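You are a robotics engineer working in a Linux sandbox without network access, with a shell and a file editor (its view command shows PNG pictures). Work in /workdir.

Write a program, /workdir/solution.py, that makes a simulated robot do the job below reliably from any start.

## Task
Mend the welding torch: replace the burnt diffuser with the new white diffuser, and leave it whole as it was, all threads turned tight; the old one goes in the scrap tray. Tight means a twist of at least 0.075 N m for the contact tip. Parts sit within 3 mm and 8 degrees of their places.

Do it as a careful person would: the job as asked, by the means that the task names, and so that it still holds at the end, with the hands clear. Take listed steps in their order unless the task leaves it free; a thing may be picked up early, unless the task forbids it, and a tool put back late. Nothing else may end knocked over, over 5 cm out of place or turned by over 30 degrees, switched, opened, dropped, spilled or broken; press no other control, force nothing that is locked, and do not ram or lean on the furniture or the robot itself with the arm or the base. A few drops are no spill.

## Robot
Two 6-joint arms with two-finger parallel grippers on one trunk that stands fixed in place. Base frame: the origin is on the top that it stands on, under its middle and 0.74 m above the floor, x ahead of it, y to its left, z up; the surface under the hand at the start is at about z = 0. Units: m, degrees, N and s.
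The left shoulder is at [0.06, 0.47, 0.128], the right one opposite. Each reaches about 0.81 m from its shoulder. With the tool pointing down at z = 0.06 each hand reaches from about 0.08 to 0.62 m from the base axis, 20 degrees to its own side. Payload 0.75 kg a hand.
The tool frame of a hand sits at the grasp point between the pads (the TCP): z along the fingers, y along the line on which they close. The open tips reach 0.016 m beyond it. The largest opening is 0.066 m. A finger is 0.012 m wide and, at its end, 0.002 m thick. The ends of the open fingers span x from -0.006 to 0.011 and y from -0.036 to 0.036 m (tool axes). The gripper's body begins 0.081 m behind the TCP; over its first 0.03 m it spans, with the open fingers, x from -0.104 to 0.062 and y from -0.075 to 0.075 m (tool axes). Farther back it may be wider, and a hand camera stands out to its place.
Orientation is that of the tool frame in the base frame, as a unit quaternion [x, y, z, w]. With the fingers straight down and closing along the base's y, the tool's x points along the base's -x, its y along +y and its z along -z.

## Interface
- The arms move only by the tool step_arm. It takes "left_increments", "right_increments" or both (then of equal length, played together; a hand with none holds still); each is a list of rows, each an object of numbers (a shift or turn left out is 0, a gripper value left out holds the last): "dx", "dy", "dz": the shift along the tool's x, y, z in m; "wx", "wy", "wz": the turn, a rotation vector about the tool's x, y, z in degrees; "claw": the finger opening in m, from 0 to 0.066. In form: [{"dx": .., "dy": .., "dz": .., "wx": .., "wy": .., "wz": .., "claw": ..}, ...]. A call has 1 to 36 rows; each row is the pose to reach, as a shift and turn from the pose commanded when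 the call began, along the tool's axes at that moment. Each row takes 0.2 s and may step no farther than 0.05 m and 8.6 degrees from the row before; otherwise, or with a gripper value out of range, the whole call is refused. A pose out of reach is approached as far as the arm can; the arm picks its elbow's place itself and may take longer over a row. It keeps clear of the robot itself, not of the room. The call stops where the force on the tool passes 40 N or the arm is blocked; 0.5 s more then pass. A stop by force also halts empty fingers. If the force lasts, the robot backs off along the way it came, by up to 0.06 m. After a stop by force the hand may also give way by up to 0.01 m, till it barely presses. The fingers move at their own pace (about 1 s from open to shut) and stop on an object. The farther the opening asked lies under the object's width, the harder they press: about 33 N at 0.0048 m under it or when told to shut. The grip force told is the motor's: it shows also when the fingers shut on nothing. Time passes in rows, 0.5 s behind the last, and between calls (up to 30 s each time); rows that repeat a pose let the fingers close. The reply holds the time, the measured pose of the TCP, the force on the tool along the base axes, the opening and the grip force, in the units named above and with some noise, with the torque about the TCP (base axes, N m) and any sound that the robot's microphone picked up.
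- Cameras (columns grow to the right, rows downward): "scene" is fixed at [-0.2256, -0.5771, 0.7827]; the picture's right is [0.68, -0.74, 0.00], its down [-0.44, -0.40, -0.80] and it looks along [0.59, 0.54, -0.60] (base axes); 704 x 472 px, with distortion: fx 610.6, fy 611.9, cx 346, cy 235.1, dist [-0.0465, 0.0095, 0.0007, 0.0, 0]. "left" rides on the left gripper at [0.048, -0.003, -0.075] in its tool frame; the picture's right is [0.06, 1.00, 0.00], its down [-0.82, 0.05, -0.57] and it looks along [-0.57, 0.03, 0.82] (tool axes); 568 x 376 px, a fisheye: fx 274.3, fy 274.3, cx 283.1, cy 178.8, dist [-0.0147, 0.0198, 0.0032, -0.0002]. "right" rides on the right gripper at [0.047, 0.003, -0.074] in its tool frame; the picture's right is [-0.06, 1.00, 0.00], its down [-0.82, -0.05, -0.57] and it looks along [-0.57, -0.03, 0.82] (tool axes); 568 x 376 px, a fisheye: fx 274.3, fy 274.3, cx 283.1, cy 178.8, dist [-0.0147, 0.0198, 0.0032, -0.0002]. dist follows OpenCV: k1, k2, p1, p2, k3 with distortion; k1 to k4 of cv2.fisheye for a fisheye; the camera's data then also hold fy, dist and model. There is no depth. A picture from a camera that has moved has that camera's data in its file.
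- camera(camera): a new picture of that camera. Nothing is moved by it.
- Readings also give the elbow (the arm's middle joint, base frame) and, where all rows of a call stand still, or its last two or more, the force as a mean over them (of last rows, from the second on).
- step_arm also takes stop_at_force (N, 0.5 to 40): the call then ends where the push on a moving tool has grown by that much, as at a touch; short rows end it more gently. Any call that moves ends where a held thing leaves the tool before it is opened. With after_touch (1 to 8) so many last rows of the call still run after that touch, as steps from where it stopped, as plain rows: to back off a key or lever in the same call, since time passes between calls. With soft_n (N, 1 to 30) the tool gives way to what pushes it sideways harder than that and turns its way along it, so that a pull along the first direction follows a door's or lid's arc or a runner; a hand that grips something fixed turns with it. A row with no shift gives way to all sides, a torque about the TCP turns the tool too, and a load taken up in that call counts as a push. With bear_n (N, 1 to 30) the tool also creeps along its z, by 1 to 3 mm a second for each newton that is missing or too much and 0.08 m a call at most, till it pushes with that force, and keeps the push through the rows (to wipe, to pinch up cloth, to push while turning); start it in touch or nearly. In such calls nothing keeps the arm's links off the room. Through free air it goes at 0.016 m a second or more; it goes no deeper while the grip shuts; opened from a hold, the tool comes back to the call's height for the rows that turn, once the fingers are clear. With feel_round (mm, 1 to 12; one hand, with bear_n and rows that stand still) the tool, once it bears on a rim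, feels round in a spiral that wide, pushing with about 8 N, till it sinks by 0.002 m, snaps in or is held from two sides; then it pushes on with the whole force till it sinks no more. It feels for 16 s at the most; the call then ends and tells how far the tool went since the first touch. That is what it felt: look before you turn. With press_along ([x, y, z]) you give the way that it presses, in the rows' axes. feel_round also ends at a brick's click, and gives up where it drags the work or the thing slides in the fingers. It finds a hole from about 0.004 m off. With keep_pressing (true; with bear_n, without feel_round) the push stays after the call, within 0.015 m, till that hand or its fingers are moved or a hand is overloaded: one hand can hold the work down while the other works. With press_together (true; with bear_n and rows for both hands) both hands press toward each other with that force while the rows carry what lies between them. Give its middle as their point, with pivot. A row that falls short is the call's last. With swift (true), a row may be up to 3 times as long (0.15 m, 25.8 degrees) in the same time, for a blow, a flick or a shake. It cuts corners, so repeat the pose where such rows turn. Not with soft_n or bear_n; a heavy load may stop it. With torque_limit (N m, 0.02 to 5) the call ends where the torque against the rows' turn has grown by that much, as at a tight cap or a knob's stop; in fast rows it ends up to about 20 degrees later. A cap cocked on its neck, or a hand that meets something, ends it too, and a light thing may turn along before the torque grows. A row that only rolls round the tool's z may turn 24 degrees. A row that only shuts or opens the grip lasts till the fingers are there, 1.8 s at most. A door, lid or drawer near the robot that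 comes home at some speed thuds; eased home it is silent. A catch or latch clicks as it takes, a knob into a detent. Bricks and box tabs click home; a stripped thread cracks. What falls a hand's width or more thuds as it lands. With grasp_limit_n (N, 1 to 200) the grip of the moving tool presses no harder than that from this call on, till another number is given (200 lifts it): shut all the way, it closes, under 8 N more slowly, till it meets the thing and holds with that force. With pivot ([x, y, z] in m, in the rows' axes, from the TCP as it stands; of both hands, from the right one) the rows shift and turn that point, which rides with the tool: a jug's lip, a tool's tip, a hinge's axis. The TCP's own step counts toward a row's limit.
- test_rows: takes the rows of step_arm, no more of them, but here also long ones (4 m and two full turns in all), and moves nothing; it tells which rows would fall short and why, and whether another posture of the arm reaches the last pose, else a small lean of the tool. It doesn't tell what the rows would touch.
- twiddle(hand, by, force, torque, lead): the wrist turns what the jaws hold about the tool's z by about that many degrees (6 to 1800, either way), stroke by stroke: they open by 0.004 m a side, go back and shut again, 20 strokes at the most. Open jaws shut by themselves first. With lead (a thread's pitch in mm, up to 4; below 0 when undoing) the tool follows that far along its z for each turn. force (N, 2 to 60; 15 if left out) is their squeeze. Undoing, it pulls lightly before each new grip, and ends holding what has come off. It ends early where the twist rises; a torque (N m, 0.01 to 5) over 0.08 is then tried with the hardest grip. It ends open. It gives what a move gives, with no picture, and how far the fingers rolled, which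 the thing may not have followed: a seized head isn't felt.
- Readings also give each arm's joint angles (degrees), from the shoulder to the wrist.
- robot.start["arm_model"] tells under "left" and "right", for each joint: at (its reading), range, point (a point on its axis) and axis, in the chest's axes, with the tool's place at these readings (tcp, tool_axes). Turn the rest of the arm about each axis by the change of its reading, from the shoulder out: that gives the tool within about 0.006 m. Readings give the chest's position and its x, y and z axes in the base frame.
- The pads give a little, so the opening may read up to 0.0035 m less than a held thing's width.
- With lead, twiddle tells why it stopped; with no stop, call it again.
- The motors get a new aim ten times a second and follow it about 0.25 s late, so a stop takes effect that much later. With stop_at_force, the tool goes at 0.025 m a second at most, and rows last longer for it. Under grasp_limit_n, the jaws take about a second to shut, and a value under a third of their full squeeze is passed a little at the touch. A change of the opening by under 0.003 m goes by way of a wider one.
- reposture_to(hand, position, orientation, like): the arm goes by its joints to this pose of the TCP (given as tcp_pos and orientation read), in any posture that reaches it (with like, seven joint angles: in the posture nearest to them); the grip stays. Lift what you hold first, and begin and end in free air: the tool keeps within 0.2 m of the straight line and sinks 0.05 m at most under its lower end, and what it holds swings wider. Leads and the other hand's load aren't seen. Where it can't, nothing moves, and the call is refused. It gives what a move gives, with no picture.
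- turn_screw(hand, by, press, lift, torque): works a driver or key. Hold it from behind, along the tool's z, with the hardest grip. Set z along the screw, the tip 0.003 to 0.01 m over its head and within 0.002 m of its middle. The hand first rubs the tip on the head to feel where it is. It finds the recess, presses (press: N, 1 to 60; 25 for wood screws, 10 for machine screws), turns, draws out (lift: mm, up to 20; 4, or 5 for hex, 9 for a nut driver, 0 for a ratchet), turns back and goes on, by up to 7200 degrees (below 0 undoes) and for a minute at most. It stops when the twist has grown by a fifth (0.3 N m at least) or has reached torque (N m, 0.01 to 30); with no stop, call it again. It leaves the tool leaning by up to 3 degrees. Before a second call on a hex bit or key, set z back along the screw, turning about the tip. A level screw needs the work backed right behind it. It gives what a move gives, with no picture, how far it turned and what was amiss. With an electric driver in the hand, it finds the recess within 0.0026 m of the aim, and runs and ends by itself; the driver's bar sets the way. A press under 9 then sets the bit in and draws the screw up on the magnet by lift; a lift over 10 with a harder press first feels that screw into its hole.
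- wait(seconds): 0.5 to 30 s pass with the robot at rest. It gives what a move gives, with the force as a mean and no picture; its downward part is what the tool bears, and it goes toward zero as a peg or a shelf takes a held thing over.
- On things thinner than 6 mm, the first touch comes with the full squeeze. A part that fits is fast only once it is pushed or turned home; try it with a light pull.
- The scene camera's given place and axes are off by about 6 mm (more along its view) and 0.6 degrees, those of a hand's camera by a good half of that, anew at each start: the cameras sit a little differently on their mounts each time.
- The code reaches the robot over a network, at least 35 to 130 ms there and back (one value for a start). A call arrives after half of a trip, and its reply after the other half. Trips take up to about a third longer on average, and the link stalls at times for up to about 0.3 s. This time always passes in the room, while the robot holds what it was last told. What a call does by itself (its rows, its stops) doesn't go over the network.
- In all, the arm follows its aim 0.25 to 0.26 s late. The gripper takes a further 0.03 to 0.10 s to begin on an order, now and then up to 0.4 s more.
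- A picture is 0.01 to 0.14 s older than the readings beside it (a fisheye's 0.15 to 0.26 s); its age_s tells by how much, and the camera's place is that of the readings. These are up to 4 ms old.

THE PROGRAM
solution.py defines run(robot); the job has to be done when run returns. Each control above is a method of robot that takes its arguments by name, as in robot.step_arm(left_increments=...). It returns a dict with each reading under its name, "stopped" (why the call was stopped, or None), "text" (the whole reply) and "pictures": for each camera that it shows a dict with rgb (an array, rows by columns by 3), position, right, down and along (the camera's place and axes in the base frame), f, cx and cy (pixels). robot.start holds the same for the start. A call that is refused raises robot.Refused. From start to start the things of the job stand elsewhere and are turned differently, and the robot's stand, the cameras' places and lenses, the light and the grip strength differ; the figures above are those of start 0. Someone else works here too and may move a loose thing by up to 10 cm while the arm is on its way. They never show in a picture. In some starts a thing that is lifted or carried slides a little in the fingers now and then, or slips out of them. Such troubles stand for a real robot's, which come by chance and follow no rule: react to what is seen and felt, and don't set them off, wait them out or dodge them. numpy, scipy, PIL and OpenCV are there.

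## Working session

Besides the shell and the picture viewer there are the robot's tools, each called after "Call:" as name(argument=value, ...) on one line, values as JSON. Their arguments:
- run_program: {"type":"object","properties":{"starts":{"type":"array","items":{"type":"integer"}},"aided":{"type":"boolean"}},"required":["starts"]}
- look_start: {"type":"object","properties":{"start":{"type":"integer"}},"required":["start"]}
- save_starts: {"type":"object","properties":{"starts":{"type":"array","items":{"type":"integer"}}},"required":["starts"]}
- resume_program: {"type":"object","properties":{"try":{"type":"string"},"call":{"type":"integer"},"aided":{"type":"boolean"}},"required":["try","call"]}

Start 0 reads:
time_s: 0.0
left_tcp_pos: [0.3096, 0.2824, 0.3366]
left_orientation: [0.0, 1.0, 0.004, -0.003]
left_wrist_force: [-0.4, -0.7, 0.1]
left_wrist_torque: [-0.01, -0.01, 0.0]
left_grip_width: 0.0659
left_gripper_force: 0.1
left_joint angles: [37.0, -5.1, 0.0, 74.7, -0.1, 111.0, 36.9]
left_elbow: [0.086, 0.4499, 0.4319]
right_tcp_pos: [0.3006, -0.47, 0.3257]
right_orientation: [0.002, 1.0, 0.001, -0.004]
right_wrist_force: [0.2, -0.9, -0.6]
right_wrist_torque: [0.01, 0.03, 0.01]
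right_grip_width: 0.0659
right_gripper_force: 0.1
right_joint angles: [0.0, -19.2, 0.0, 90.8, 0.1, 108.9, 0.1]
right_elbow: [0.018, -0.47, 0.4312]
chest position: [-0.0, 0.0001, 0.128]
chest axes: [[1.0, 0.0, 0.0], [0.0, 1.0, 0.0], [0.0, 0.0, 1.0]]
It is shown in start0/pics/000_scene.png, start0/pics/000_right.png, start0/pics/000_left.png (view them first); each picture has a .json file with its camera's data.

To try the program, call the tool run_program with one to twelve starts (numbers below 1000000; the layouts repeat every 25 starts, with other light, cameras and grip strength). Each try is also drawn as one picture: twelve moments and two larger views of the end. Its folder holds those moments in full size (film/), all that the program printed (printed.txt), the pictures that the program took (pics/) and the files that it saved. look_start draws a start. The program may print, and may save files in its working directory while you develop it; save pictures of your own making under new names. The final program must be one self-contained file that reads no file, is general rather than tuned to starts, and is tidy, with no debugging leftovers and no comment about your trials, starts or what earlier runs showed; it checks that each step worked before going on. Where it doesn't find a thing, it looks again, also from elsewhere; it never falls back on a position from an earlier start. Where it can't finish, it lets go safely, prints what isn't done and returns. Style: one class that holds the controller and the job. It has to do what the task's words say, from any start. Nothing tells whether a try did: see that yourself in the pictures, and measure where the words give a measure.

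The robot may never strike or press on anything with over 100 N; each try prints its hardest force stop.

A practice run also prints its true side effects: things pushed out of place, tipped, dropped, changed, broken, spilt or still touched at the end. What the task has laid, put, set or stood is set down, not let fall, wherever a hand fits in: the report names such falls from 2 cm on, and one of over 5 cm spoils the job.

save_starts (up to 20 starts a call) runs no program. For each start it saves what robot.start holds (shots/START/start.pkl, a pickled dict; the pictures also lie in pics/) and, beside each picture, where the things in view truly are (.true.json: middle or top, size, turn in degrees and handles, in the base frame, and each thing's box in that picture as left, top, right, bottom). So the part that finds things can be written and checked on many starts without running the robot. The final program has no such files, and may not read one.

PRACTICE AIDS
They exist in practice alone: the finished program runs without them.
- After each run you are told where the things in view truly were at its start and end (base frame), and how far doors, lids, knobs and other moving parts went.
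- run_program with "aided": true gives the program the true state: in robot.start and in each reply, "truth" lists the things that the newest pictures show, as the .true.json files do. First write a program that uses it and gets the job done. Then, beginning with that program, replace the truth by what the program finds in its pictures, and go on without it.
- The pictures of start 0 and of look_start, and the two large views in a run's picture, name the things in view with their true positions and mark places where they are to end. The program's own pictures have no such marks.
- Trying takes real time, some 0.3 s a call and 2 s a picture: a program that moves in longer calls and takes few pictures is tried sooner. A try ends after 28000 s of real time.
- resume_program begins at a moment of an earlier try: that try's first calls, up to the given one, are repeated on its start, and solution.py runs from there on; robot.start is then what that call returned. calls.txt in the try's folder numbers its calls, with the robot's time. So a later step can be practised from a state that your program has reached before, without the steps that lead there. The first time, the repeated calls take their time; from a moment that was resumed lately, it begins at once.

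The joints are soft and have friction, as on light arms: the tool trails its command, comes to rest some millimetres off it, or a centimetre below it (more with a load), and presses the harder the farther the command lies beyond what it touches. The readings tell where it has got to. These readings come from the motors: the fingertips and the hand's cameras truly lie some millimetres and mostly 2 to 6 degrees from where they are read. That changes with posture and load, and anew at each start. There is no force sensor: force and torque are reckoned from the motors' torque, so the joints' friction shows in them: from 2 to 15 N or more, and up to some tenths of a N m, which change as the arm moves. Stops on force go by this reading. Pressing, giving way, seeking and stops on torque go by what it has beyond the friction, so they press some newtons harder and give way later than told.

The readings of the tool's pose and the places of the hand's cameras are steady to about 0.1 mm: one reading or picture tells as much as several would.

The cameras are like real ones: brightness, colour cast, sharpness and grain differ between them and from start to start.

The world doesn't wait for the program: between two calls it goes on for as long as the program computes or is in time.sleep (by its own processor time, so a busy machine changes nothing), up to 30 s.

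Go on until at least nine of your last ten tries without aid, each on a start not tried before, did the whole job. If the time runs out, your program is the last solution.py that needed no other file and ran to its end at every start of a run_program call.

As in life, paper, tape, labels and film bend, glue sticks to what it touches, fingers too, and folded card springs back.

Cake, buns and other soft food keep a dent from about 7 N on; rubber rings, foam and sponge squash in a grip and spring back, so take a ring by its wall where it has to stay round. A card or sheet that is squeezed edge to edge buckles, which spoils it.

```bash
cd /workdir; ls -laR . | head -50; cat start0/pics/*.json; nproc; free -g; python3 -c "import cv2, scipy, numpy; print(cv2.__version__, scipy.__version__, numpy.__version__)"
```

```text
.:
total 16
drwxr-xr-x  4 agent agent 4096 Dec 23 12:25 .
drwxr-xr-x 22 root  root  4096 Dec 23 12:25 ..
drwxr-xr-x  2 agent agent 4096 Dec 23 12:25 pics
drwxr-xr-x  3 agent agent 4096 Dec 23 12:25 start0

./pics:
total 8
drwxr-xr-x 2 agent agent 4096 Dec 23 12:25 .
drwxr-xr-x 4 agent agent 4096 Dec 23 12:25 ..

./start0:
total 12
drwxr-xr-x 3 agent agent 4096 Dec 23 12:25 .
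drwxr-xr-x 4 agent agent 4096 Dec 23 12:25 ..
drwxr-xr-x 2 agent agent 4096 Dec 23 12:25 pics

./start0/pics:
total 1032
drwxr-xr-x 2 agent agent   4096 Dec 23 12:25 .
drwxr-xr-x 3 agent agent   4096 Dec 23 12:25 ..
-rw-r--r-- 1 agent agent    275 Jan  1  1970 000_left.json
-rw-r--r-- 1 agent agent 253304 Jan  1  1970 000_left.png
-rw-r--r-- 1 agent agent    276 Jan  1  1970 000_right.json
-rw-r--r-- 1 agent agent 230790 Jan  1  1970 000_right.png
-rw-r--r-- 1 agent agent    275 Jan  1  1970 000_scene.json
-rw-r--r-- 1 agent agent 547607 Jan  1  1970 000_scene.png
{"position": [0.2611, 0.2793, 0.4118], "right": [-0.0596, 0.9982, 0.0083], "down": [0.8214, 0.0443, 0.5686], "along": [0.5671, 0.0407, -0.8226], "f": 274.3, "cx": 283.1, "cy": 178.8, "fy": 274.3, "dist": [-0.0147, 0.0198, 0.0032, -0.0002], "model": "fisheye", "age_s": 0.223}{"position": [0.2546, -0.4663, 0.3999], "right": [0.0618, 0.998, 0.0017], "down": [0.8219, -0.0519, 0.5673], "along": [0.5663, -0.0338, -0.8235], "f": 274.3, "cx": 283.1, "cy": 178.8, "fy": 274.3, "dist": [-0.0147, 0.0198, 0.0032, -0.0002], "model": "fisheye", "age_s": 0.202}{"position": [-0.2256, -0.5771, 0.7827], "right": [0.6763, -0.7367, 0.0], "down": [-0.4385, -0.4025, -0.8035], "along": [0.5919, 0.5434, -0.5953], "f": 610.6, "cx": 346.0, "cy": 235.1, "fy": 611.9, "dist": [-0.0465, 0.0095, 0.0007, 0.0, 0], "model": "radial", "age_s": 0.081}2
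               total        used        free      shared  buff/cache   available
Mem:               3           0           3           0           0           3
Swap:              0           0           0
4.12.0 1.16.1 2.3.5
```

View /workdir/start0/pics/000_scene.png

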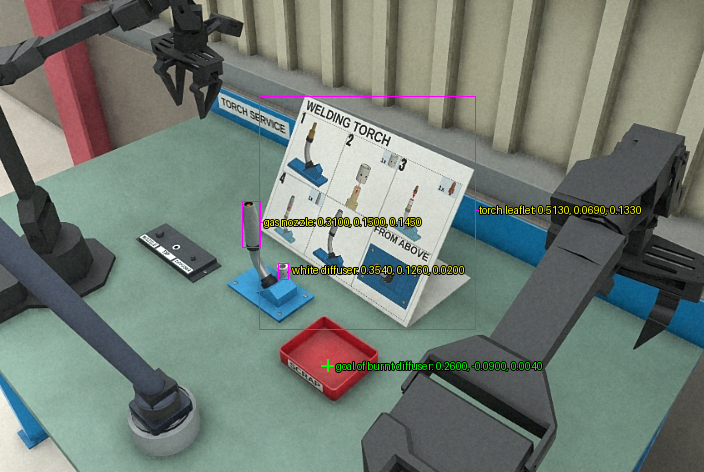

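View /workdir/start0/pics/000_right.png

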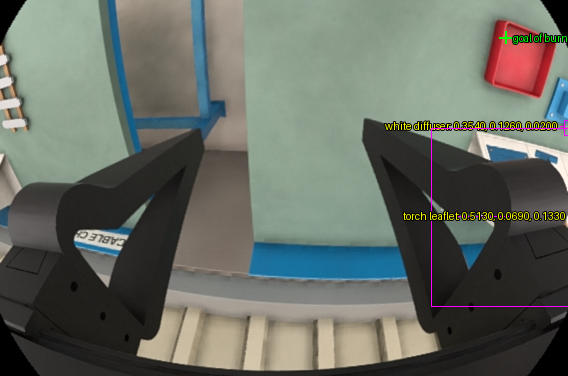

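View /workdir/start0/pics/000_left.png

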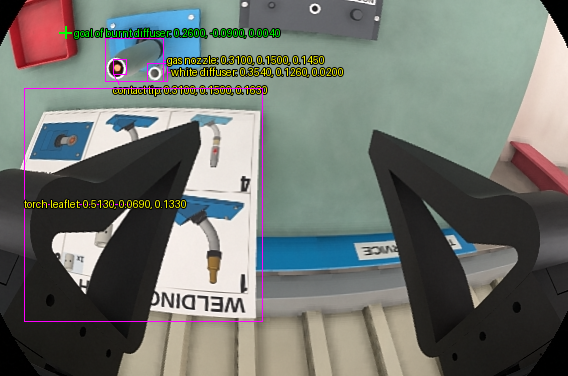

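Call:
save_starts(starts=[0,1,2,3,4,5,6,7,8,9,10,11,12,13,14,15,16,17,18,19])

```text
shots/0: start.pkl, pics/000_scene.true.json, pics/000_right.true.json, pics/000_left.true.json
shots/1: start.pkl, pics/000_scene.true.json, pics/000_right.true.json, pics/000_left.true.json
shots/2: start.pkl, pics/000_scene.true.json, pics/000_right.true.json, pics/000_left.true.json
shots/3: start.pkl, pics/000_scene.true.json, pics/000_right.true.json, pics/000_left.true.json
shots/4: start.pkl, pics/000_scene.true.json, pics/000_right.true.json, pics/000_left.true.json
shots/5: start.pkl, pics/000_scene.true.json, pics/000_right.true.json, pics/000_left.true.json
shots/6: start.pkl, pics/000_scene.true.json, pics/000_right.true.json, pics/000_left.true.json
shots/7: start.pkl, pics/000_scene.true.json, pics/000_right.true.json, pics/000_left.true.json
shots/8: start.pkl, pics/000_scene.true.json, pics/000_right.true.json, pics/000_left.true.json
shots/9: start.pkl, pics/000_scene.true.json, pics/000_right.true.json, pics/000_left.true.json
shots/10: start.pkl, pics/000_scene.true.json, pics/000_right.true.json, pics/000_left.true.json
shots/11: start.pkl, pics/000_scene.true.json, pics/000_right.true.json, pics/000_left.true.json
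shots/12: start.pkl, pics/000_scene.true.json, pics/000_right.true.json, pics/000_left.true.json
shots/13: start.pkl, pics/000_scene.true.json, pics/000_right.true.json, pics/000_left.true.json
shots/14: start.pkl, pics/000_scene.true.json, pics/000_right.true.json, pics/000_left.true.json
shots/15: start.pkl, pics/000_scene.true.json, pics/000_right.true.json, pics/000_left.true.json
shots/16: start.pkl, pics/000_scene.true.json, pics/000_right.true.json, pics/000_left.true.json
shots/17: start.pkl, pics/000_scene.true.json, pics/000_right.true.json, pics/000_left.true.json
shots/18: start.pkl, pics/000_scene.true.json, pics/000_right.true.json, pics/000_left.true.json
shots/19: start.pkl, pics/000_scene.true.json, pics/000_right.true.json, pics/000_left.true.json
```

Call:
save_starts(starts=[20,21,22,23,24])

```text
shots/20: start.pkl, pics/000_scene.true.json, pics/000_right.true.json, pics/000_left.true.json
shots/21: start.pkl, pics/000_scene.true.json, pics/000_right.true.json, pics/000_left.true.json
shots/22: start.pkl, pics/000_scene.true.json, pics/000_right.true.json, pics/000_left.true.json
shots/23: start.pkl, pics/000_scene.true.json, pics/000_right.true.json, pics/000_left.true.json
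shots/24: start.pkl, pics/000_scene.true.json, pics/000_right.true.json, pics/000_left.true.json
```

```bash
cd /workdir; ls -la shots/0 shots/0/pics; cat shots/0/pics/*.true.json; python3 -c "
import pickle
d=pickle.load(open('shots/0/start.pkl','rb'))
for k,v in d.items():
    if k=='pictures':
        for c,p in v.items(): print(c,{a:(b if a!='rgb' else b.shape) for a,b in p.items()})
    else: print(k,v)
"
```

```text
shots/0:
total 2244
drwxr-xr-x  3 agent agent    4096 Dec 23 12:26 .
drwxr-xr-x 27 agent agent    4096 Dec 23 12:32 ..
drwxr-xr-x  2 agent agent    4096 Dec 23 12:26 pics
-rw-r--r--  1 agent agent 2283295 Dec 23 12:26 start.pkl

shots/0/pics:
total 1084
drwxr-xr-x 2 agent agent   4096 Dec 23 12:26 .
drwxr-xr-x 3 agent agent   4096 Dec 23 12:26 ..
-rw-r--r-- 1 agent agent    275 Jan  1  1970 000_left.json
-rw-r--r-- 1 agent agent 257316 Jan  1  1970 000_left.png
-rw-r--r-- 1 agent agent    796 Jan  1  1970 000_left.true.json
-rw-r--r-- 1 agent agent    276 Jan  1  1970 000_right.json
-rw-r--r-- 1 agent agent 242622 Jan  1  1970 000_right.png
-rw-r--r-- 1 agent agent    746 Jan  1  1970 000_right.true.json
-rw-r--r-- 1 agent agent    275 Jan  1  1970 000_scene.json
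-rw-r--r-- 1 agent agent 572747 Jan  1  1970 000_scene.png
-rw-r--r-- 1 agent agent    774 Jan  1  1970 000_scene.true.json
{"time_s": 0.0, "things": [{"name": "white diffuser", "centre": [0.354, 0.126, 0.02], "size": [0.02, 0.02, 0.024], "yaw": -41.0, "tilt": 0, "foot_top_z": [0.008, 0.032], "box": [147, 63, 167, 81]}, {"name": "contact tip", "centre": [0.31, 0.15, 0.163], "size": [0.015, 0.018, 0.045], "yaw": -90.0, "tilt": 0, "foot_top_z": [0.14, 0.185], "box": [113, 59, 126, 74]}, {"name": "gas nozzle", "centre": [0.31, 0.15, 0.145], "size": [0.027, 0.027, 0.084], "yaw": -90.0, "tilt": 0, "foot_top_z": [0.103, 0.187], "box": [105, 38, 163, 81]}, {"name": "torch scrap", "top": [0.26, -0.09, 0.004], "size": [0.124, 0.104], "yaw": -90.0}, {"name": "torch leaflet", "centre": [0.513, 0.069, 0.133], "size": [0.42, 0.193, 0.265], "yaw": -92.0, "tilt": 0, "foot_top_z": [0.0, 0.265], "box": [24, 88, 262, 321]}]}{"time_s": 0.0, "things": [{"name": "white diffuser", "centre": [0.354, 0.126, 0.02], "size": [0.02, 0.02, 0.024], "yaw": -41.0, "tilt": 0, "foot_top_z": [0.008, 0.032], "box": [564, 120, 579, 135]}, {"name": "contact tip", "centre": [0.31, 0.15, 0.163], "size": [0.015, 0.018, 0.045], "yaw": -90.0, "tilt": 0, "foot_top_z": [0.14, 0.185]}, {"name": "gas nozzle", "centre": [0.31, 0.15, 0.145], "size": [0.027, 0.027, 0.084], "yaw": -90.0, "tilt": 0, "foot_top_z": [0.103, 0.187]}, {"name": "torch scrap", "top": [0.26, -0.09, 0.004], "size": [0.124, 0.104], "yaw": -90.0}, {"name": "torch leaflet", "centre": [0.513, 0.069, 0.133], "size": [0.42, 0.193, 0.265], "yaw": -92.0, "tilt": 0, "foot_top_z": [0.0, 0.265], "box": [431, 128, 600, 306]}]}{"time_s": 0.0, "things": [{"name": "white diffuser", "centre": [0.354, 0.126, 0.02], "size": [0.02, 0.02, 0.024], "yaw": -41.0, "tilt":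 0, "foot_top_z": [0.008, 0.032], "box": [278, 263, 288, 279]}, {"name": "contact tip", "centre": [0.31, 0.15, 0.163], "size": [0.015, 0.018, 0.045], "yaw": -90.0, "tilt": 0, "foot_top_z": [0.14, 0.185]}, {"name": "gas nozzle", "centre": [0.31, 0.15, 0.145], "size": [0.027, 0.027, 0.084], "yaw": -90.0, "tilt": 0, "foot_top_z": [0.103, 0.187], "box": [242, 201, 260, 247]}, {"name": "torch scrap", "top": [0.26, -0.09, 0.004], "size": [0.124, 0.104], "yaw": -90.0}, {"name": "torch leaflet", "centre": [0.513, 0.069, 0.133], "size": [0.42, 0.193, 0.265], "yaw": -92.0, "tilt": 0, "foot_top_z": [0.0, 0.265], "box": [259, 96, 475, 329]}]}stopped None
text time_s: 0.0
left_tcp_pos: [0.3096, 0.2824, 0.3366]
left_orientation: [0.0, 1.0, 0.004, -0.003]
left_wrist_force: [-0.4, -0.7, 0.1]
left_wrist_torque: [-0.01, -0.01, 0.0]
left_grip_width: 0.0659
left_gripper_force: 0.1
left_joint angles: [37.0, -5.1, 0.0, 74.7, -0.1, 111.0, 36.9]
left_elbow: [0.086, 0.4499, 0.4319]
right_tcp_pos: [0.3006, -0.47, 0.3257]
right_orientation: [0.002, 1.0, 0.001, -0.004]
right_wrist_force: [0.2, -0.9, -0.6]
right_wrist_torque: [0.01, 0.03, 0.01]
right_grip_width: 0.0659
right_gripper_force: 0.1
right_joint angles: [0.0, -19.2, 0.0, 90.8, 0.1, 108.9, 0.1]
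right_elbow: [0.018, -0.47, 0.4312]
chest position: [-0.0, 0.0001, 0.128]
chest axes: [[1.0, 0.0, 0.0], [0.0, 1.0, 0.0], [0.0, 0.0, 1.0]]
time_s 0.0
left_tcp_pos [0.3096, 0.2824, 0.3366]
left_orientation [0.0, 1.0, 0.004, -0.003]
left_wrist_force [-0.4, -0.7, 0.1]
left_wrist_torque [-0.01, -0.01, 0.0]
left_grip_width 0.0659
left_gripper_force 0.1
left_joint angles [37.0, -5.1, 0.0, 74.7, -0.1, 111.0, 36.9]
left_elbow [0.086, 0.4499, 0.4319]
right_tcp_pos [0.3006, -0.47, 0.3257]
right_orientation [0.002, 1.0, 0.001, -0.004]
right_wrist_force [0.2, -0.9, -0.6]
right_wrist_torque [0.01, 0.03, 0.01]
right_grip_width 0.0659
right_gripper_force 0.1
right_joint angles [0.0, -19.2, 0.0, 90.8, 0.1, 108.9, 0.1]
right_elbow [0.018, -0.47, 0.4312]
chest position [-0.0, 0.0001, 0.128]
chest axes [[1.0, 0.0, 0.0], [0.0, 1.0, 0.0], [0.0, 0.0, 1.0]]
scene {'position': array([-0.2256, -0.5771,  0.7827]), 'right': array([ 0.6763, -0.7367,  0.    ]), 'down': array([-0.4385, -0.4025, -0.8035]), 'along': array([ 0.5919,  0.5434, -0.5953]), 'f': 610.6, 'cx': 346.0, 'cy': 235.1, 'fy': 611.9, 'dist': array([-0.0465,  0.0095,  0.0007,  0.    ,  0.    ]), 'model': 'radial', 'age_s': 0.081, 'rgb': (472, 704, 3)}
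right {'position': array([ 0.2546, -0.4663,  0.3999]), 'right': array([0.0618, 0.998 , 0.0017]), 'down': array([ 0.8219, -0.0519,  0.5673]), 'along': array([ 0.5663, -0.0338, -0.8235]), 'f': 274.3, 'cx': 283.1, 'cy': 178.8, 'fy': 274.3, 'dist': array([-0.0147,  0.0198,  0.0032, -0.0002]), 'model': 'fisheye', 'age_s': 0.202, 'rgb': (376, 568, 3)}
left {'position': array([0.2611, 0.2793, 0.4118]), 'right': array([-0.0596,  0.9982,  0.0083]), 'down': array([0.8214, 0.0443, 0.5686]), 'along': array([ 0.5671,  0.0407, -0.8226]), 'f': 274.3, 'cx': 283.1, 'cy': 178.8, 'fy': 274.3, 'dist': array([-0.0147,  0.0198,  0.0032, -0.0002]), 'model': 'fisheye', 'age_s': 0.223, 'rgb': (376, 568, 3)}
arm_model {'left': {'at': [36.96, -5.05, 0.0, 74.68, -0.05, 110.97, 36.87], 'range': [[-175.0, 175.0], [-104.0, 70.0], [0.0, 0.0], [2.0, 178.0], [-175.0, 175.0], [-105.0, 126.0], [-175.0, 175.0]], 'point': [[0.06, 0.47, -0.048], [0.06, 0.47, 0.0], [0.06, 0.47, 0.0], [0.0863, 0.4502, 0.3041], [0.2361, 0.3375, 0.3738], [0.311, 0.2811, 0.4086], [0.3102, 0.2819, 0.3038]], 'axis': [[0.0, 0.0, -1.0], [0.6013, 0.7991, 0.0], [0.0, 0.0, 0.0], [0.6013, 0.7991, 0.0], [-0.7491, 0.5636, -0.3482], [0.601, 0.7992, 0.0008], [0.0078, -0.0069, 0.9999]], 'slides': [False, False, False, False, False, False, False], 'tcp': [0.3095, 0.2825, 0.2088], 'tool_axes': [[-1.0, 0.0005, 0.007], [0.0006, 1.0, 0.0069], [-0.007, 0.0069, -1.0]]}, 'right': {'at': [-0.02, -19.21, 0.0, 90.82, 0.07, 108.88, 0.11], 'range': [[-175.0, 175.0], [-104.0, 70.0], [0.0, 0.0], [2.0, 178.0], [-175.0, 175.0], [-105.0, 126.0], [-175.0, 175.0]], 'point': [[0.06, -0.47, -0.048], [0.06, -0.47, 0.0], [0.06, -0.47, 0.0], [0.0175, -0.47, 0.3029], [0.2073, -0.4701, 0.366], [0.3022, -0.4701, 0.3976], [0.3013, -0.47, 0.2928]], 'axis': [[0.0, 0.0, 1.0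], [0.0004, 1.0, 0.0], [0.0, 0.0, 0.0], [0.0004, 1.0, 0.0], [0.9489, -0.0004, 0.3155], [0.0, 1.0, 0.0012], [-0.0086, 0.0012, -1.0]], 'slides': [False, False, False, False, False, False, False], 'tcp': [0.3006, -0.4699, 0.1978], 'tool_axes': [[-1.0, 0.0026, 0.0078], [0.0027, 1.0, 0.0011], [-0.0078, 0.0012, -1.0]]}}
```

```bash
cd /workdir; mkdir -p v; python3 -c "
import cv2,numpy as np
im=cv2.imread('shots/0/pics/000_scene.png')
c=im[80:420,120:490]
cv2.imwrite('v/a.png',cv2.resize(c,None,fx=3.6,fy=3.6,interpolation=cv2.INTER_CUBIC))
im=cv2.imread('shots/0/pics/000_left.png')
c=im[0:330,0:400][::-1,::-1]
cv2.imwrite('v/b.png',cv2.resize(c,None,fx=3.4,fy=3.4,interpolation=cv2.INTER_CUBIC))
ims=[cv2.resize(cv2.imread(f'shots/{i}/pics/000_scene.png'),None,fx=.6,fy=.6,interpolation=cv2.INTER_AREA) for i in range(25)]
cv2.imwrite('v/c.png',np.vstack([np.hstack(ims[r*4:r*4+4]) for r in range(3)]))
cv2.imwrite('v/d.png',np.vstack([np.hstack(ims[r*4:r*4+4]) for r in range(3,6)]))
"
python3 - <<'E'
import json,pickle
for i in range(25):
    t={}
    for c in ['scene','left','right']:
        for x in json.load(open(f'/workdir/shots/{i}/pics/000_{c}.true.json'))['things']: t[x['name']]=x
    d=pickle.load(open(f'/workdir/shots/{i}/start.pkl','rb'))
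    print(i,' | '.join(f"{k[:7]} {v.get('centre',v.get('top'))} {v['yaw']}" for k,v in t.items() if k!='contact tip'), d['left_tcp_pos'],d['right_tcp_pos'])
E
```

```text
0 white d [0.354, 0.126, 0.02] -41.0 | gas noz [0.31, 0.15, 0.145] -90.0 | torch s [0.26, -0.09, 0.004] -90.0 | torch l [0.513, 0.069, 0.133] -92.0 [0.3096, 0.2824, 0.3366] [0.3006, -0.47, 0.3257]
1 white d [0.253, 0.089, 0.012] -171.0 | gas noz [0.31, 0.05, 0.145] -90.0 | torch s [0.26, -0.19, 0.004] -90.0 | scrap t [0.26, -0.19, 0.015] -90.0 | torch l [0.512, -0.027, 0.133] -105.0 [0.2612, 0.1271, 0.3354] [0.2682, -0.1119, 0.3355]
2 white d [0.335, 0.137, 0.02] 96.0 | gas noz [0.31, 0.15, 0.145] -90.0 | torch s [0.26, -0.09, 0.004] -90.0 | torch l [0.523, 0.208, 0.133] -91.0 [0.2824, 0.2145, 0.3638] [0.3005, -0.4699, 0.3267]
3 white d [0.325, 0.04, 0.02] -46.0 | gas noz [0.36, 0.05, 0.145] -90.0 | torch s [0.31, -0.19, 0.004] -90.0 | scrap t [0.31, -0.19, 0.015] -90.0 | torch l [0.529, 0.002, 0.133] -79.0 [0.2669, 0.114, 0.3359] [0.2737, -0.098, 0.3357]
4 white d [0.352, 0.163, 0.009] -169.0 | gas noz [0.36, 0.1, 0.145] -90.0 | torch s [0.31, -0.14, 0.004] -90.0 | torch l [0.587, 0.128, 0.133] -94.0 [0.298, 0.1924, 0.3363] [0.3003, -0.47, 0.3267]
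5 white d [0.32, 0.115, 0.026] -70.0 | gas noz [0.36, -0.05, 0.145] -90.0 | torch s [0.31, -0.29, 0.004] -90.0 | scrap t [0.31, -0.29, 0.015] -90.0 | torch l [0.523, -0.098, 0.133] -94.0 [0.3008, 0.4699, 0.3325] [0.2802, -0.217, 0.3367]
6 white d [0.35, 0.229, 0.012] -147.0 | gas noz [0.31, 0.1, 0.145] -90.0 | torch s [0.26, -0.14, 0.004] -90.0 | torch l [0.547, 0.111, 0.133] -79.0 [0.3022, 0.1864, 0.337] [0.3006, -0.4702, 0.3263]
7 white d [0.283, 0.08, 0.012] 94.0 | gas noz [0.26, 0.0, 0.145] -90.0 | torch s [0.21, -0.24, 0.004] -90.0 | torch l [0.48, -0.098, 0.133] -97.0 | scrap t [0.21, -0.24, 0.015] -90.0 [0.3007, 0.4698, 0.3313] [0.2632, -0.1231, 0.3361]
8 white d [0.332, 0.058, 0.012] 23.0 | gas noz [0.26, 0.05, 0.145] -90.0 | torch s [0.21, -0.19, 0.004] -90.0 | torch l [0.468, 0.172, 0.133] -87.0 | scrap t [0.21, -0.19, 0.015] -90.0 [0.2655, 0.1177, 0.3362] [0.2743, -0.0951, 0.3351]
9 white d [0.33, 0.161, 0.012] -126.0 | gas noz [0.31, 0.0, 0.145] -90.0 | torch s [0.26, -0.24, 0.004] -90.0 | scrap t [0.26, -0.24, 0.015] -90.0 | torch l [0.488, -0.003, 0.133] -95.0 [0.3004, 0.4701, 0.3322] [0.2667, -0.1155, 0.3363]
10 white d [0.215, 0.283, 0.026] 80.0 | gas noz [0.26, 0.05, 0.145] -90.0 | torch s [0.21, -0.19, 0.004] -90.0 | torch l [0.474, -0.041, 0.133] -100.0 | scrap t [0.21, -0.19, 0.015] -90.0 [0.258, 0.1342, 0.3362] [0.3004, -0.4698, 0.3261]
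11 white d [0.132, 0.126, 0.012] -156.0 | gas noz [0.21, 0.05, 0.145] -90.0 | torch s [0.16, -0.19, 0.004] -90.0 | torch l [0.385, -0.041, 0.133] -94.0 | scrap t [0.16, -0.19, 0.015] -90.0 [0.2641, 0.1198, 0.336] [0.277, -0.0877, 0.3351]
12 white d [0.438, 0.155, 0.012] -164.0 | gas noz [0.36, 0.1, 0.145] -90.0 | torch s [0.31, -0.14, 0.004] -90.0 | torch l [0.635, 0.038, 0.133] -95.0 [0.2987, 0.1913, 0.3366] [0.3007, -0.4697, 0.326]
13 white d [0.349, 0.047, 0.012] -129.0 | gas noz [0.26, 0.0, 0.145] -90.0 | torch s [0.21, -0.24, 0.004] -90.0 | scrap t [0.21, -0.24, 0.015] -90.0 | torch l [0.506, 0.097, 0.133] -90.0 [0.3006, 0.4698, 0.3337] [0.258, -0.1317, 0.3367]
14 white d [0.257, 0.003, 0.02] 95.0 | gas noz [0.26, 0.1, 0.145] -90.0 | torch s [0.21, -0.14, 0.004] -90.0 | torch l [0.429, 0.115, 0.133] -93.0 | scrap t [0.21, -0.14, 0.015] -90.0 [0.2557, 0.1374, 0.3362] [0.3006, -0.47, 0.3257]
15 white d [0.096, 0.183, 0.012] 60.0 | gas noz [0.21, 0.05, 0.145] -90.0 | torch s [0.16, -0.19, 0.004] -90.0 | torch l [0.47, 0.033, 0.133] -91.0 | scrap t [0.16, -0.19, 0.015] -90.0 [0.2952, 0.1968, 0.3361] [0.3005, -0.47, 0.3264]
16 white d [0.386, 0.059, 0.012] 9.0 | gas noz [0.31, 0.0, 0.145] -90.0 | torch s [0.26, -0.24, 0.004] -90.0 | scrap t [0.26, -0.24, 0.015] -90.0 | torch l [0.597, -0.044, 0.133] -87.0 [0.3002, 0.4702, 0.331] [0.2659, -0.1177, 0.3353]
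17 white d [0.297, 0.293, 0.012] 52.0 | gas noz [0.26, 0.15, 0.145] -90.0 | torch s [0.21, -0.09, 0.004] -90.0 | torch l [0.478, 0.271, 0.133] -106.0 [0.2936, 0.4005, 0.3376] [0.3006, -0.4703, 0.3261]
18 white d [0.281, 0.05, 0.012] 22.0 | gas noz [0.26, 0.0, 0.145] -90.0 | torch s [0.21, -0.24, 0.004] -90.0 | scrap t [0.21, -0.24, 0.015] -90.0 | torch l [0.54, 0.039, 0.133] -90.0 [0.3006, 0.4704, 0.3311] [0.2576, -0.1333, 0.3357]
19 white d [0.264, 0.22, 0.012] -4.0 | gas noz [0.36, 0.05, 0.145] -90.0 | torch s [0.31, -0.19, 0.004] -90.0 | scrap t [0.31, -0.19, 0.015] -90.0 | torch l [0.55, 0.161, 0.133] -91.0 [0.2643, 0.1207, 0.336] [0.277, -0.0868, 0.335]
20 white d [0.344, 0.162, 0.012] -3.0 | gas noz [0.31, 0.05, 0.145] -90.0 | torch s [0.26, -0.19, 0.004] -90.0 | torch l [0.522, 0.129, 0.133] -96.0 | scrap t [0.26, -0.19, 0.015] -90.0 [0.308, 0.1751, 0.3356] [0.3004, -0.4702, 0.3257]
21 white d [0.273, 0.214, 0.026] 166.0 | gas noz [0.31, 0.1, 0.145] -90.0 | torch s [0.26, -0.14, 0.004] -90.0 | torch l [0.484, 0.173, 0.133] -88.0 [0.2932, 0.1998, 0.3363] [0.3005, -0.4699, 0.3259]
22 white d [0.165, 0.305, 0.012] -153.0 | gas noz [0.26, 0.15, 0.145] -90.0 | torch s [0.21, -0.09, 0.004] -90.0 | torch l [0.52, 0.217, 0.133] -94.0 [0.2755, 0.3944, 0.3373] [0.3003, -0.4699, 0.3263]
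23 white d [0.322, 0.154, 0.012] 158.0 | gas noz [0.26, 0.1, 0.145] -90.0 | torch s [0.21, -0.14, 0.004] -90.0 | torch l [0.501, 0.126, 0.133] -82.0 [0.2776, 0.2208, 0.3366] [0.3008, -0.4697, 0.3259]
24 white d [0.387, 0.251, 0.012] -161.0 | gas noz [0.36, 0.05, 0.145] -90.0 | torch s [0.31, -0.19, 0.004] -90.0 | torch l [0.528, 0.017, 0.133] -86.0 | scrap t [0.31, -0.19, 0.015] -90.0 [0.2545, 0.1398, 0.3361] [0.3004, -0.4704, 0.3266]
```

View /workdir/v/a.png

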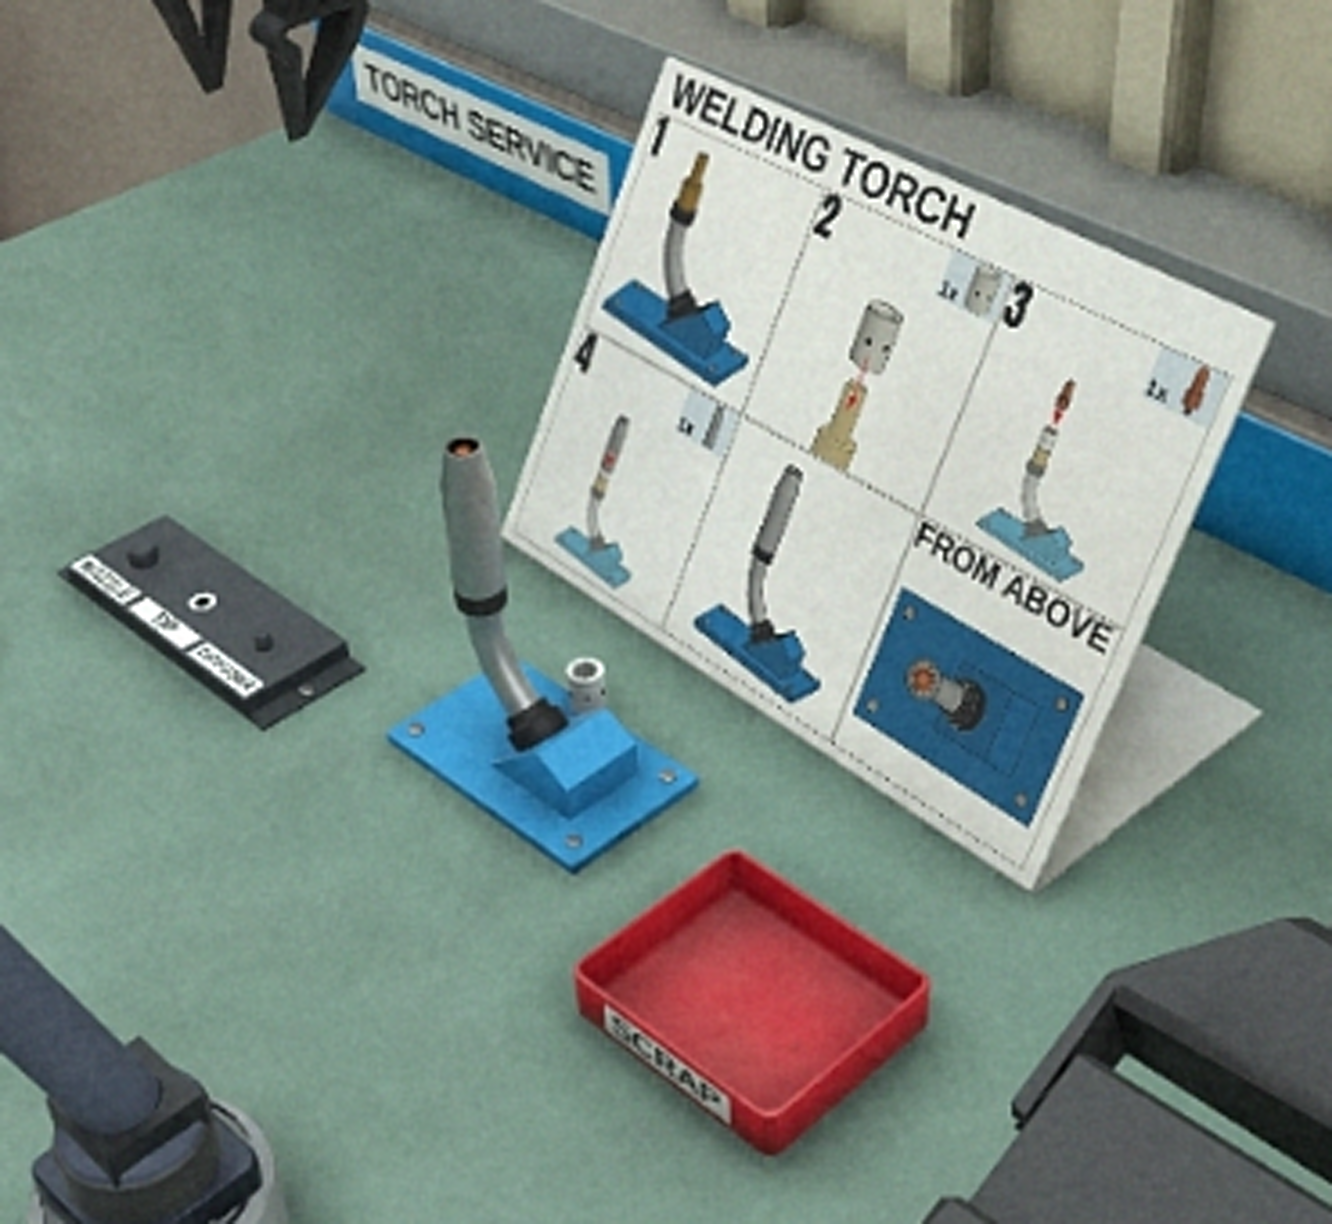

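View /workdir/v/b.png

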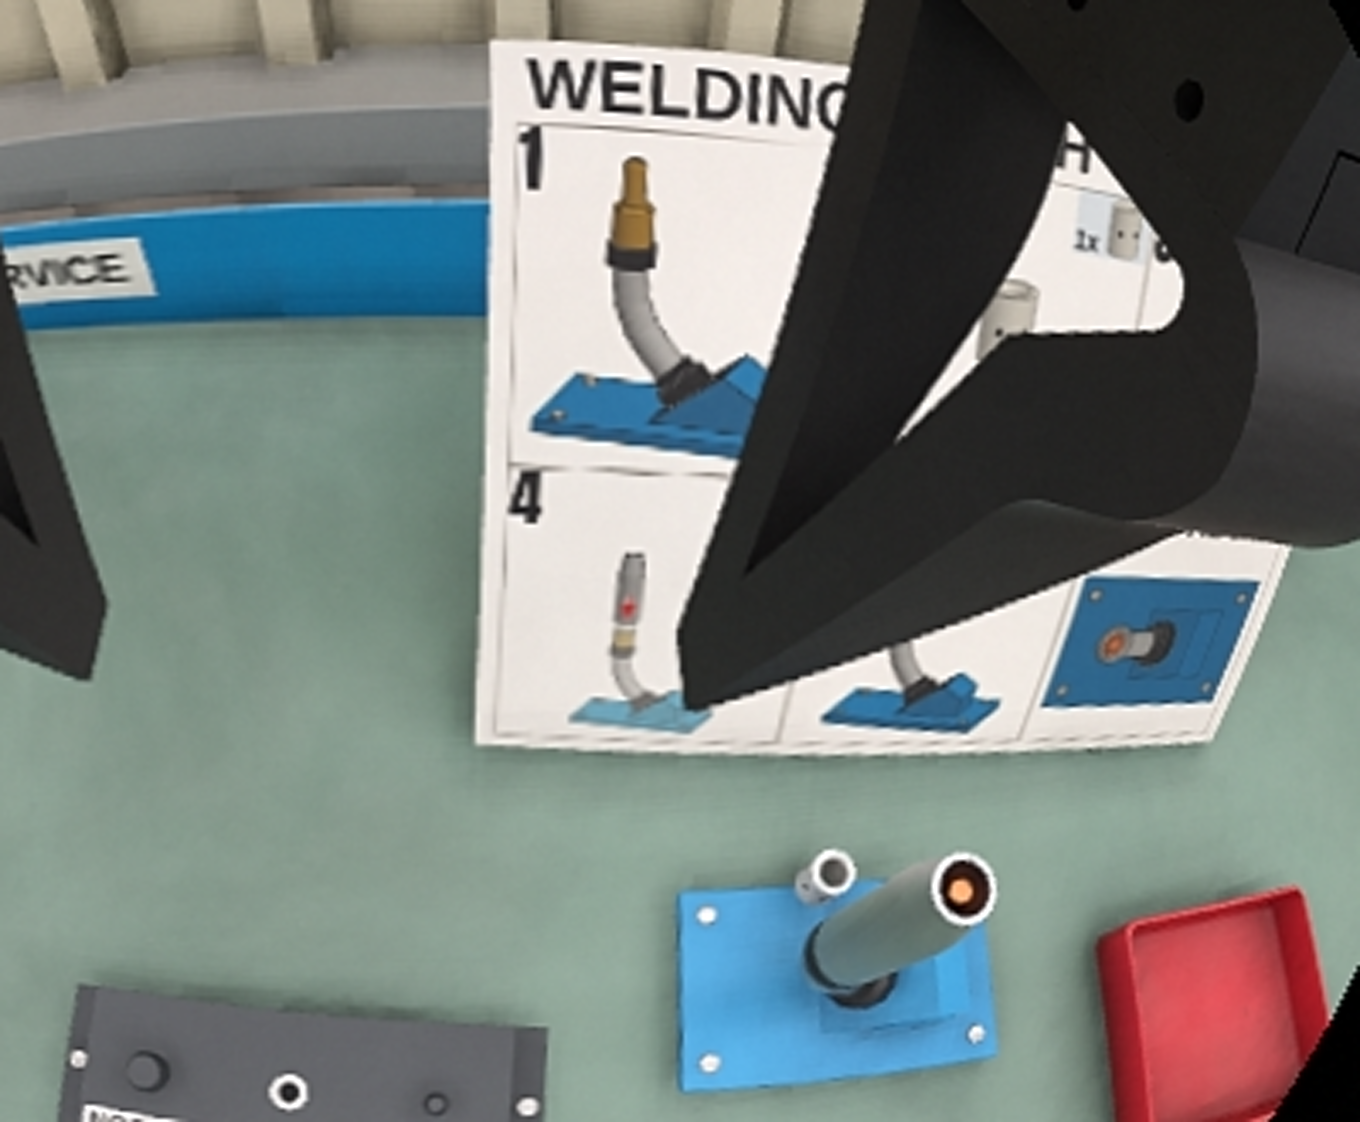

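View /workdir/v/c.png

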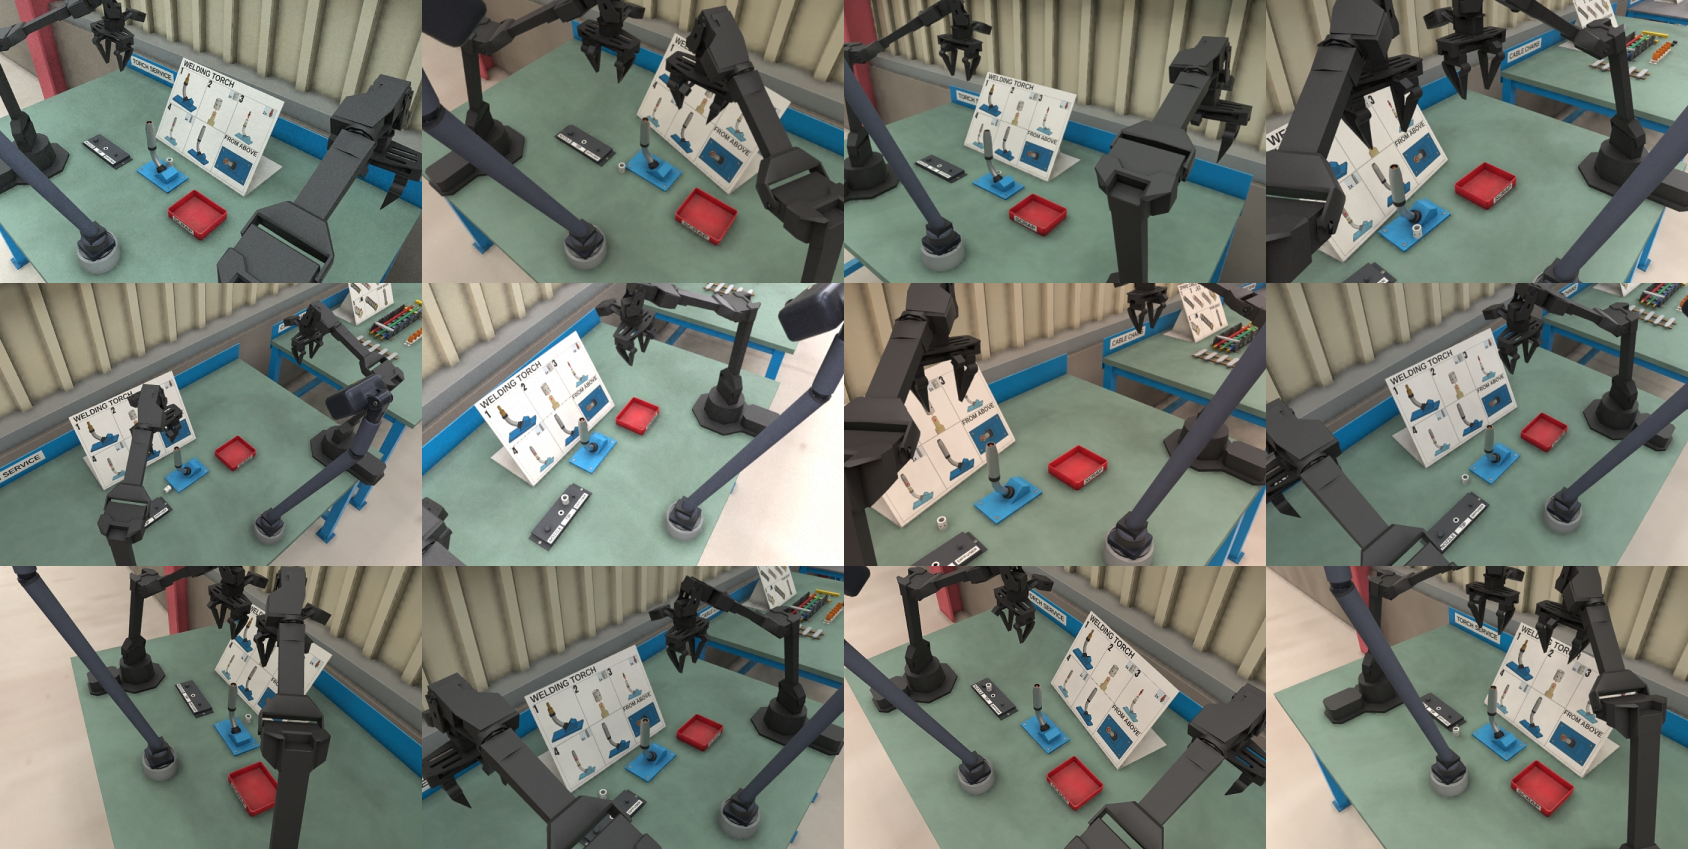

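View /workdir/v/d.png

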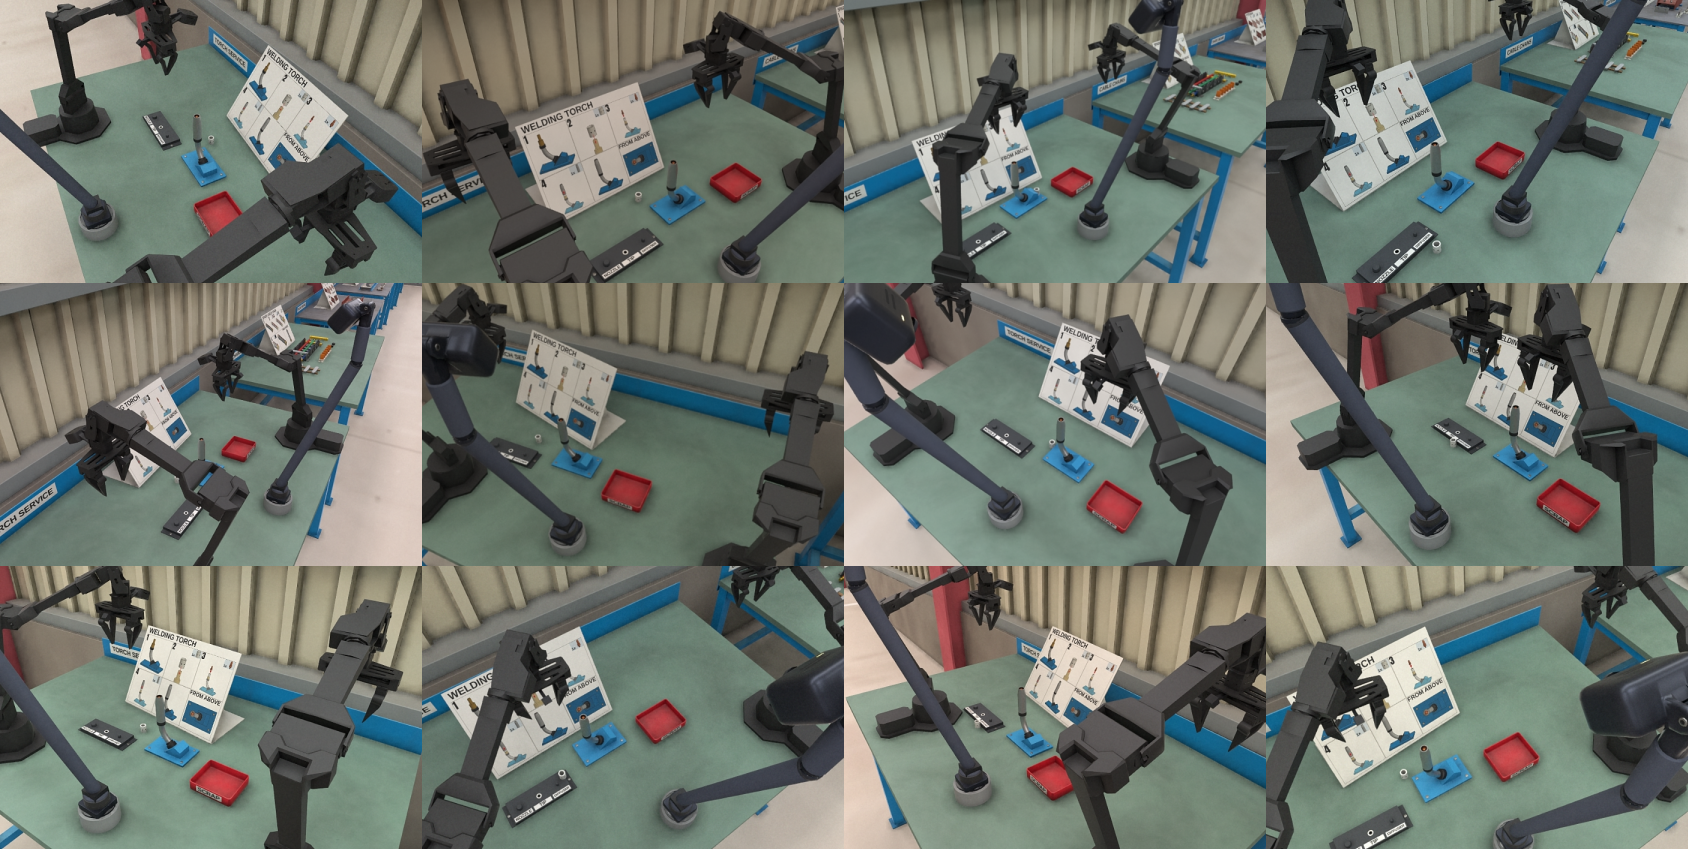

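```bash
cd /workdir; python3 - <<'E'
import json,pickle,cv2,numpy as np
tiles=[]
for i in range(25):
    t={}
    for c in ['scene','left','right']:
        for x in json.load(open(f'/workdir/shots/{i}/pics/000_{c}.true.json'))['things']: t[x['name']]=x
    w=t['white diffuser']; print(i,w['size'],w['tilt'],w['foot_top_z'],t['contact tip']['yaw'] if 'contact tip' in t else None,t['contact tip']['size'], t['gas nozzle']['size'], list(t))
    d=pickle.load(open(f'/workdir/shots/{i}/start.pkl','rb'))
    p=d['pictures']; print('   ',p['scene']['position'],p['scene']['rgb'].shape,p['scene']['f'],p['left']['f'],p['left']['rgb'].shape, p['left']['dist'],p['left']['cx'],p['left']['cy'])
E
```

```text
0 [0.02, 0.02, 0.024] 0 [0.008, 0.032] -90.0 [0.015, 0.018, 0.045] [0.027, 0.027, 0.084] ['white diffuser', 'contact tip', 'gas nozzle', 'torch scrap', 'torch leaflet']
    [-0.2256 -0.5771  0.7827] (472, 704, 3) 610.6 274.3 (376, 568, 3) [-0.0147  0.0198  0.0032 -0.0002] 283.1 178.8
1 [0.02, 0.02, 0.024] 0 [0.0, 0.024] -90.0 [0.015, 0.018, 0.045] [0.027, 0.027, 0.084] ['white diffuser', 'contact tip', 'gas nozzle', 'torch scrap', 'scrap tray', 'torch leaflet']
    [-0.2365 -0.3184  0.7975] (472, 704, 3) 567.2 274.3 (376, 568, 3) [-0.0147  0.0198  0.0032 -0.0002] 283.1 178.8
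2 [0.02, 0.02, 0.024] 0 [0.008, 0.032] -90.0 [0.015, 0.018, 0.045] [0.027, 0.027, 0.084] ['white diffuser', 'contact tip', 'gas nozzle', 'torch scrap', 'torch leaflet']
    [-0.3907 -0.6266  0.6684] (472, 704, 3) 610.9 274.3 (376, 568, 3) [-0.0147  0.0198  0.0032 -0.0002] 283.1 178.8
3 [0.02, 0.02, 0.024] 0 [0.008, 0.032] -90.0 [0.015, 0.018, 0.045] [0.027, 0.027, 0.084] ['white diffuser', 'contact tip', 'gas nozzle', 'torch scrap', 'scrap tray', 'torch leaflet']
    [-0.1433  0.4101  0.6276] (472, 704, 3) 610.9 274.3 (376, 568, 3) [-0.0147  0.0198  0.0032 -0.0002] 283.1 178.8Traceback (most recent call last):
  File "<stdin>", line 7, in <module>
KeyError: 'contact tip'
```

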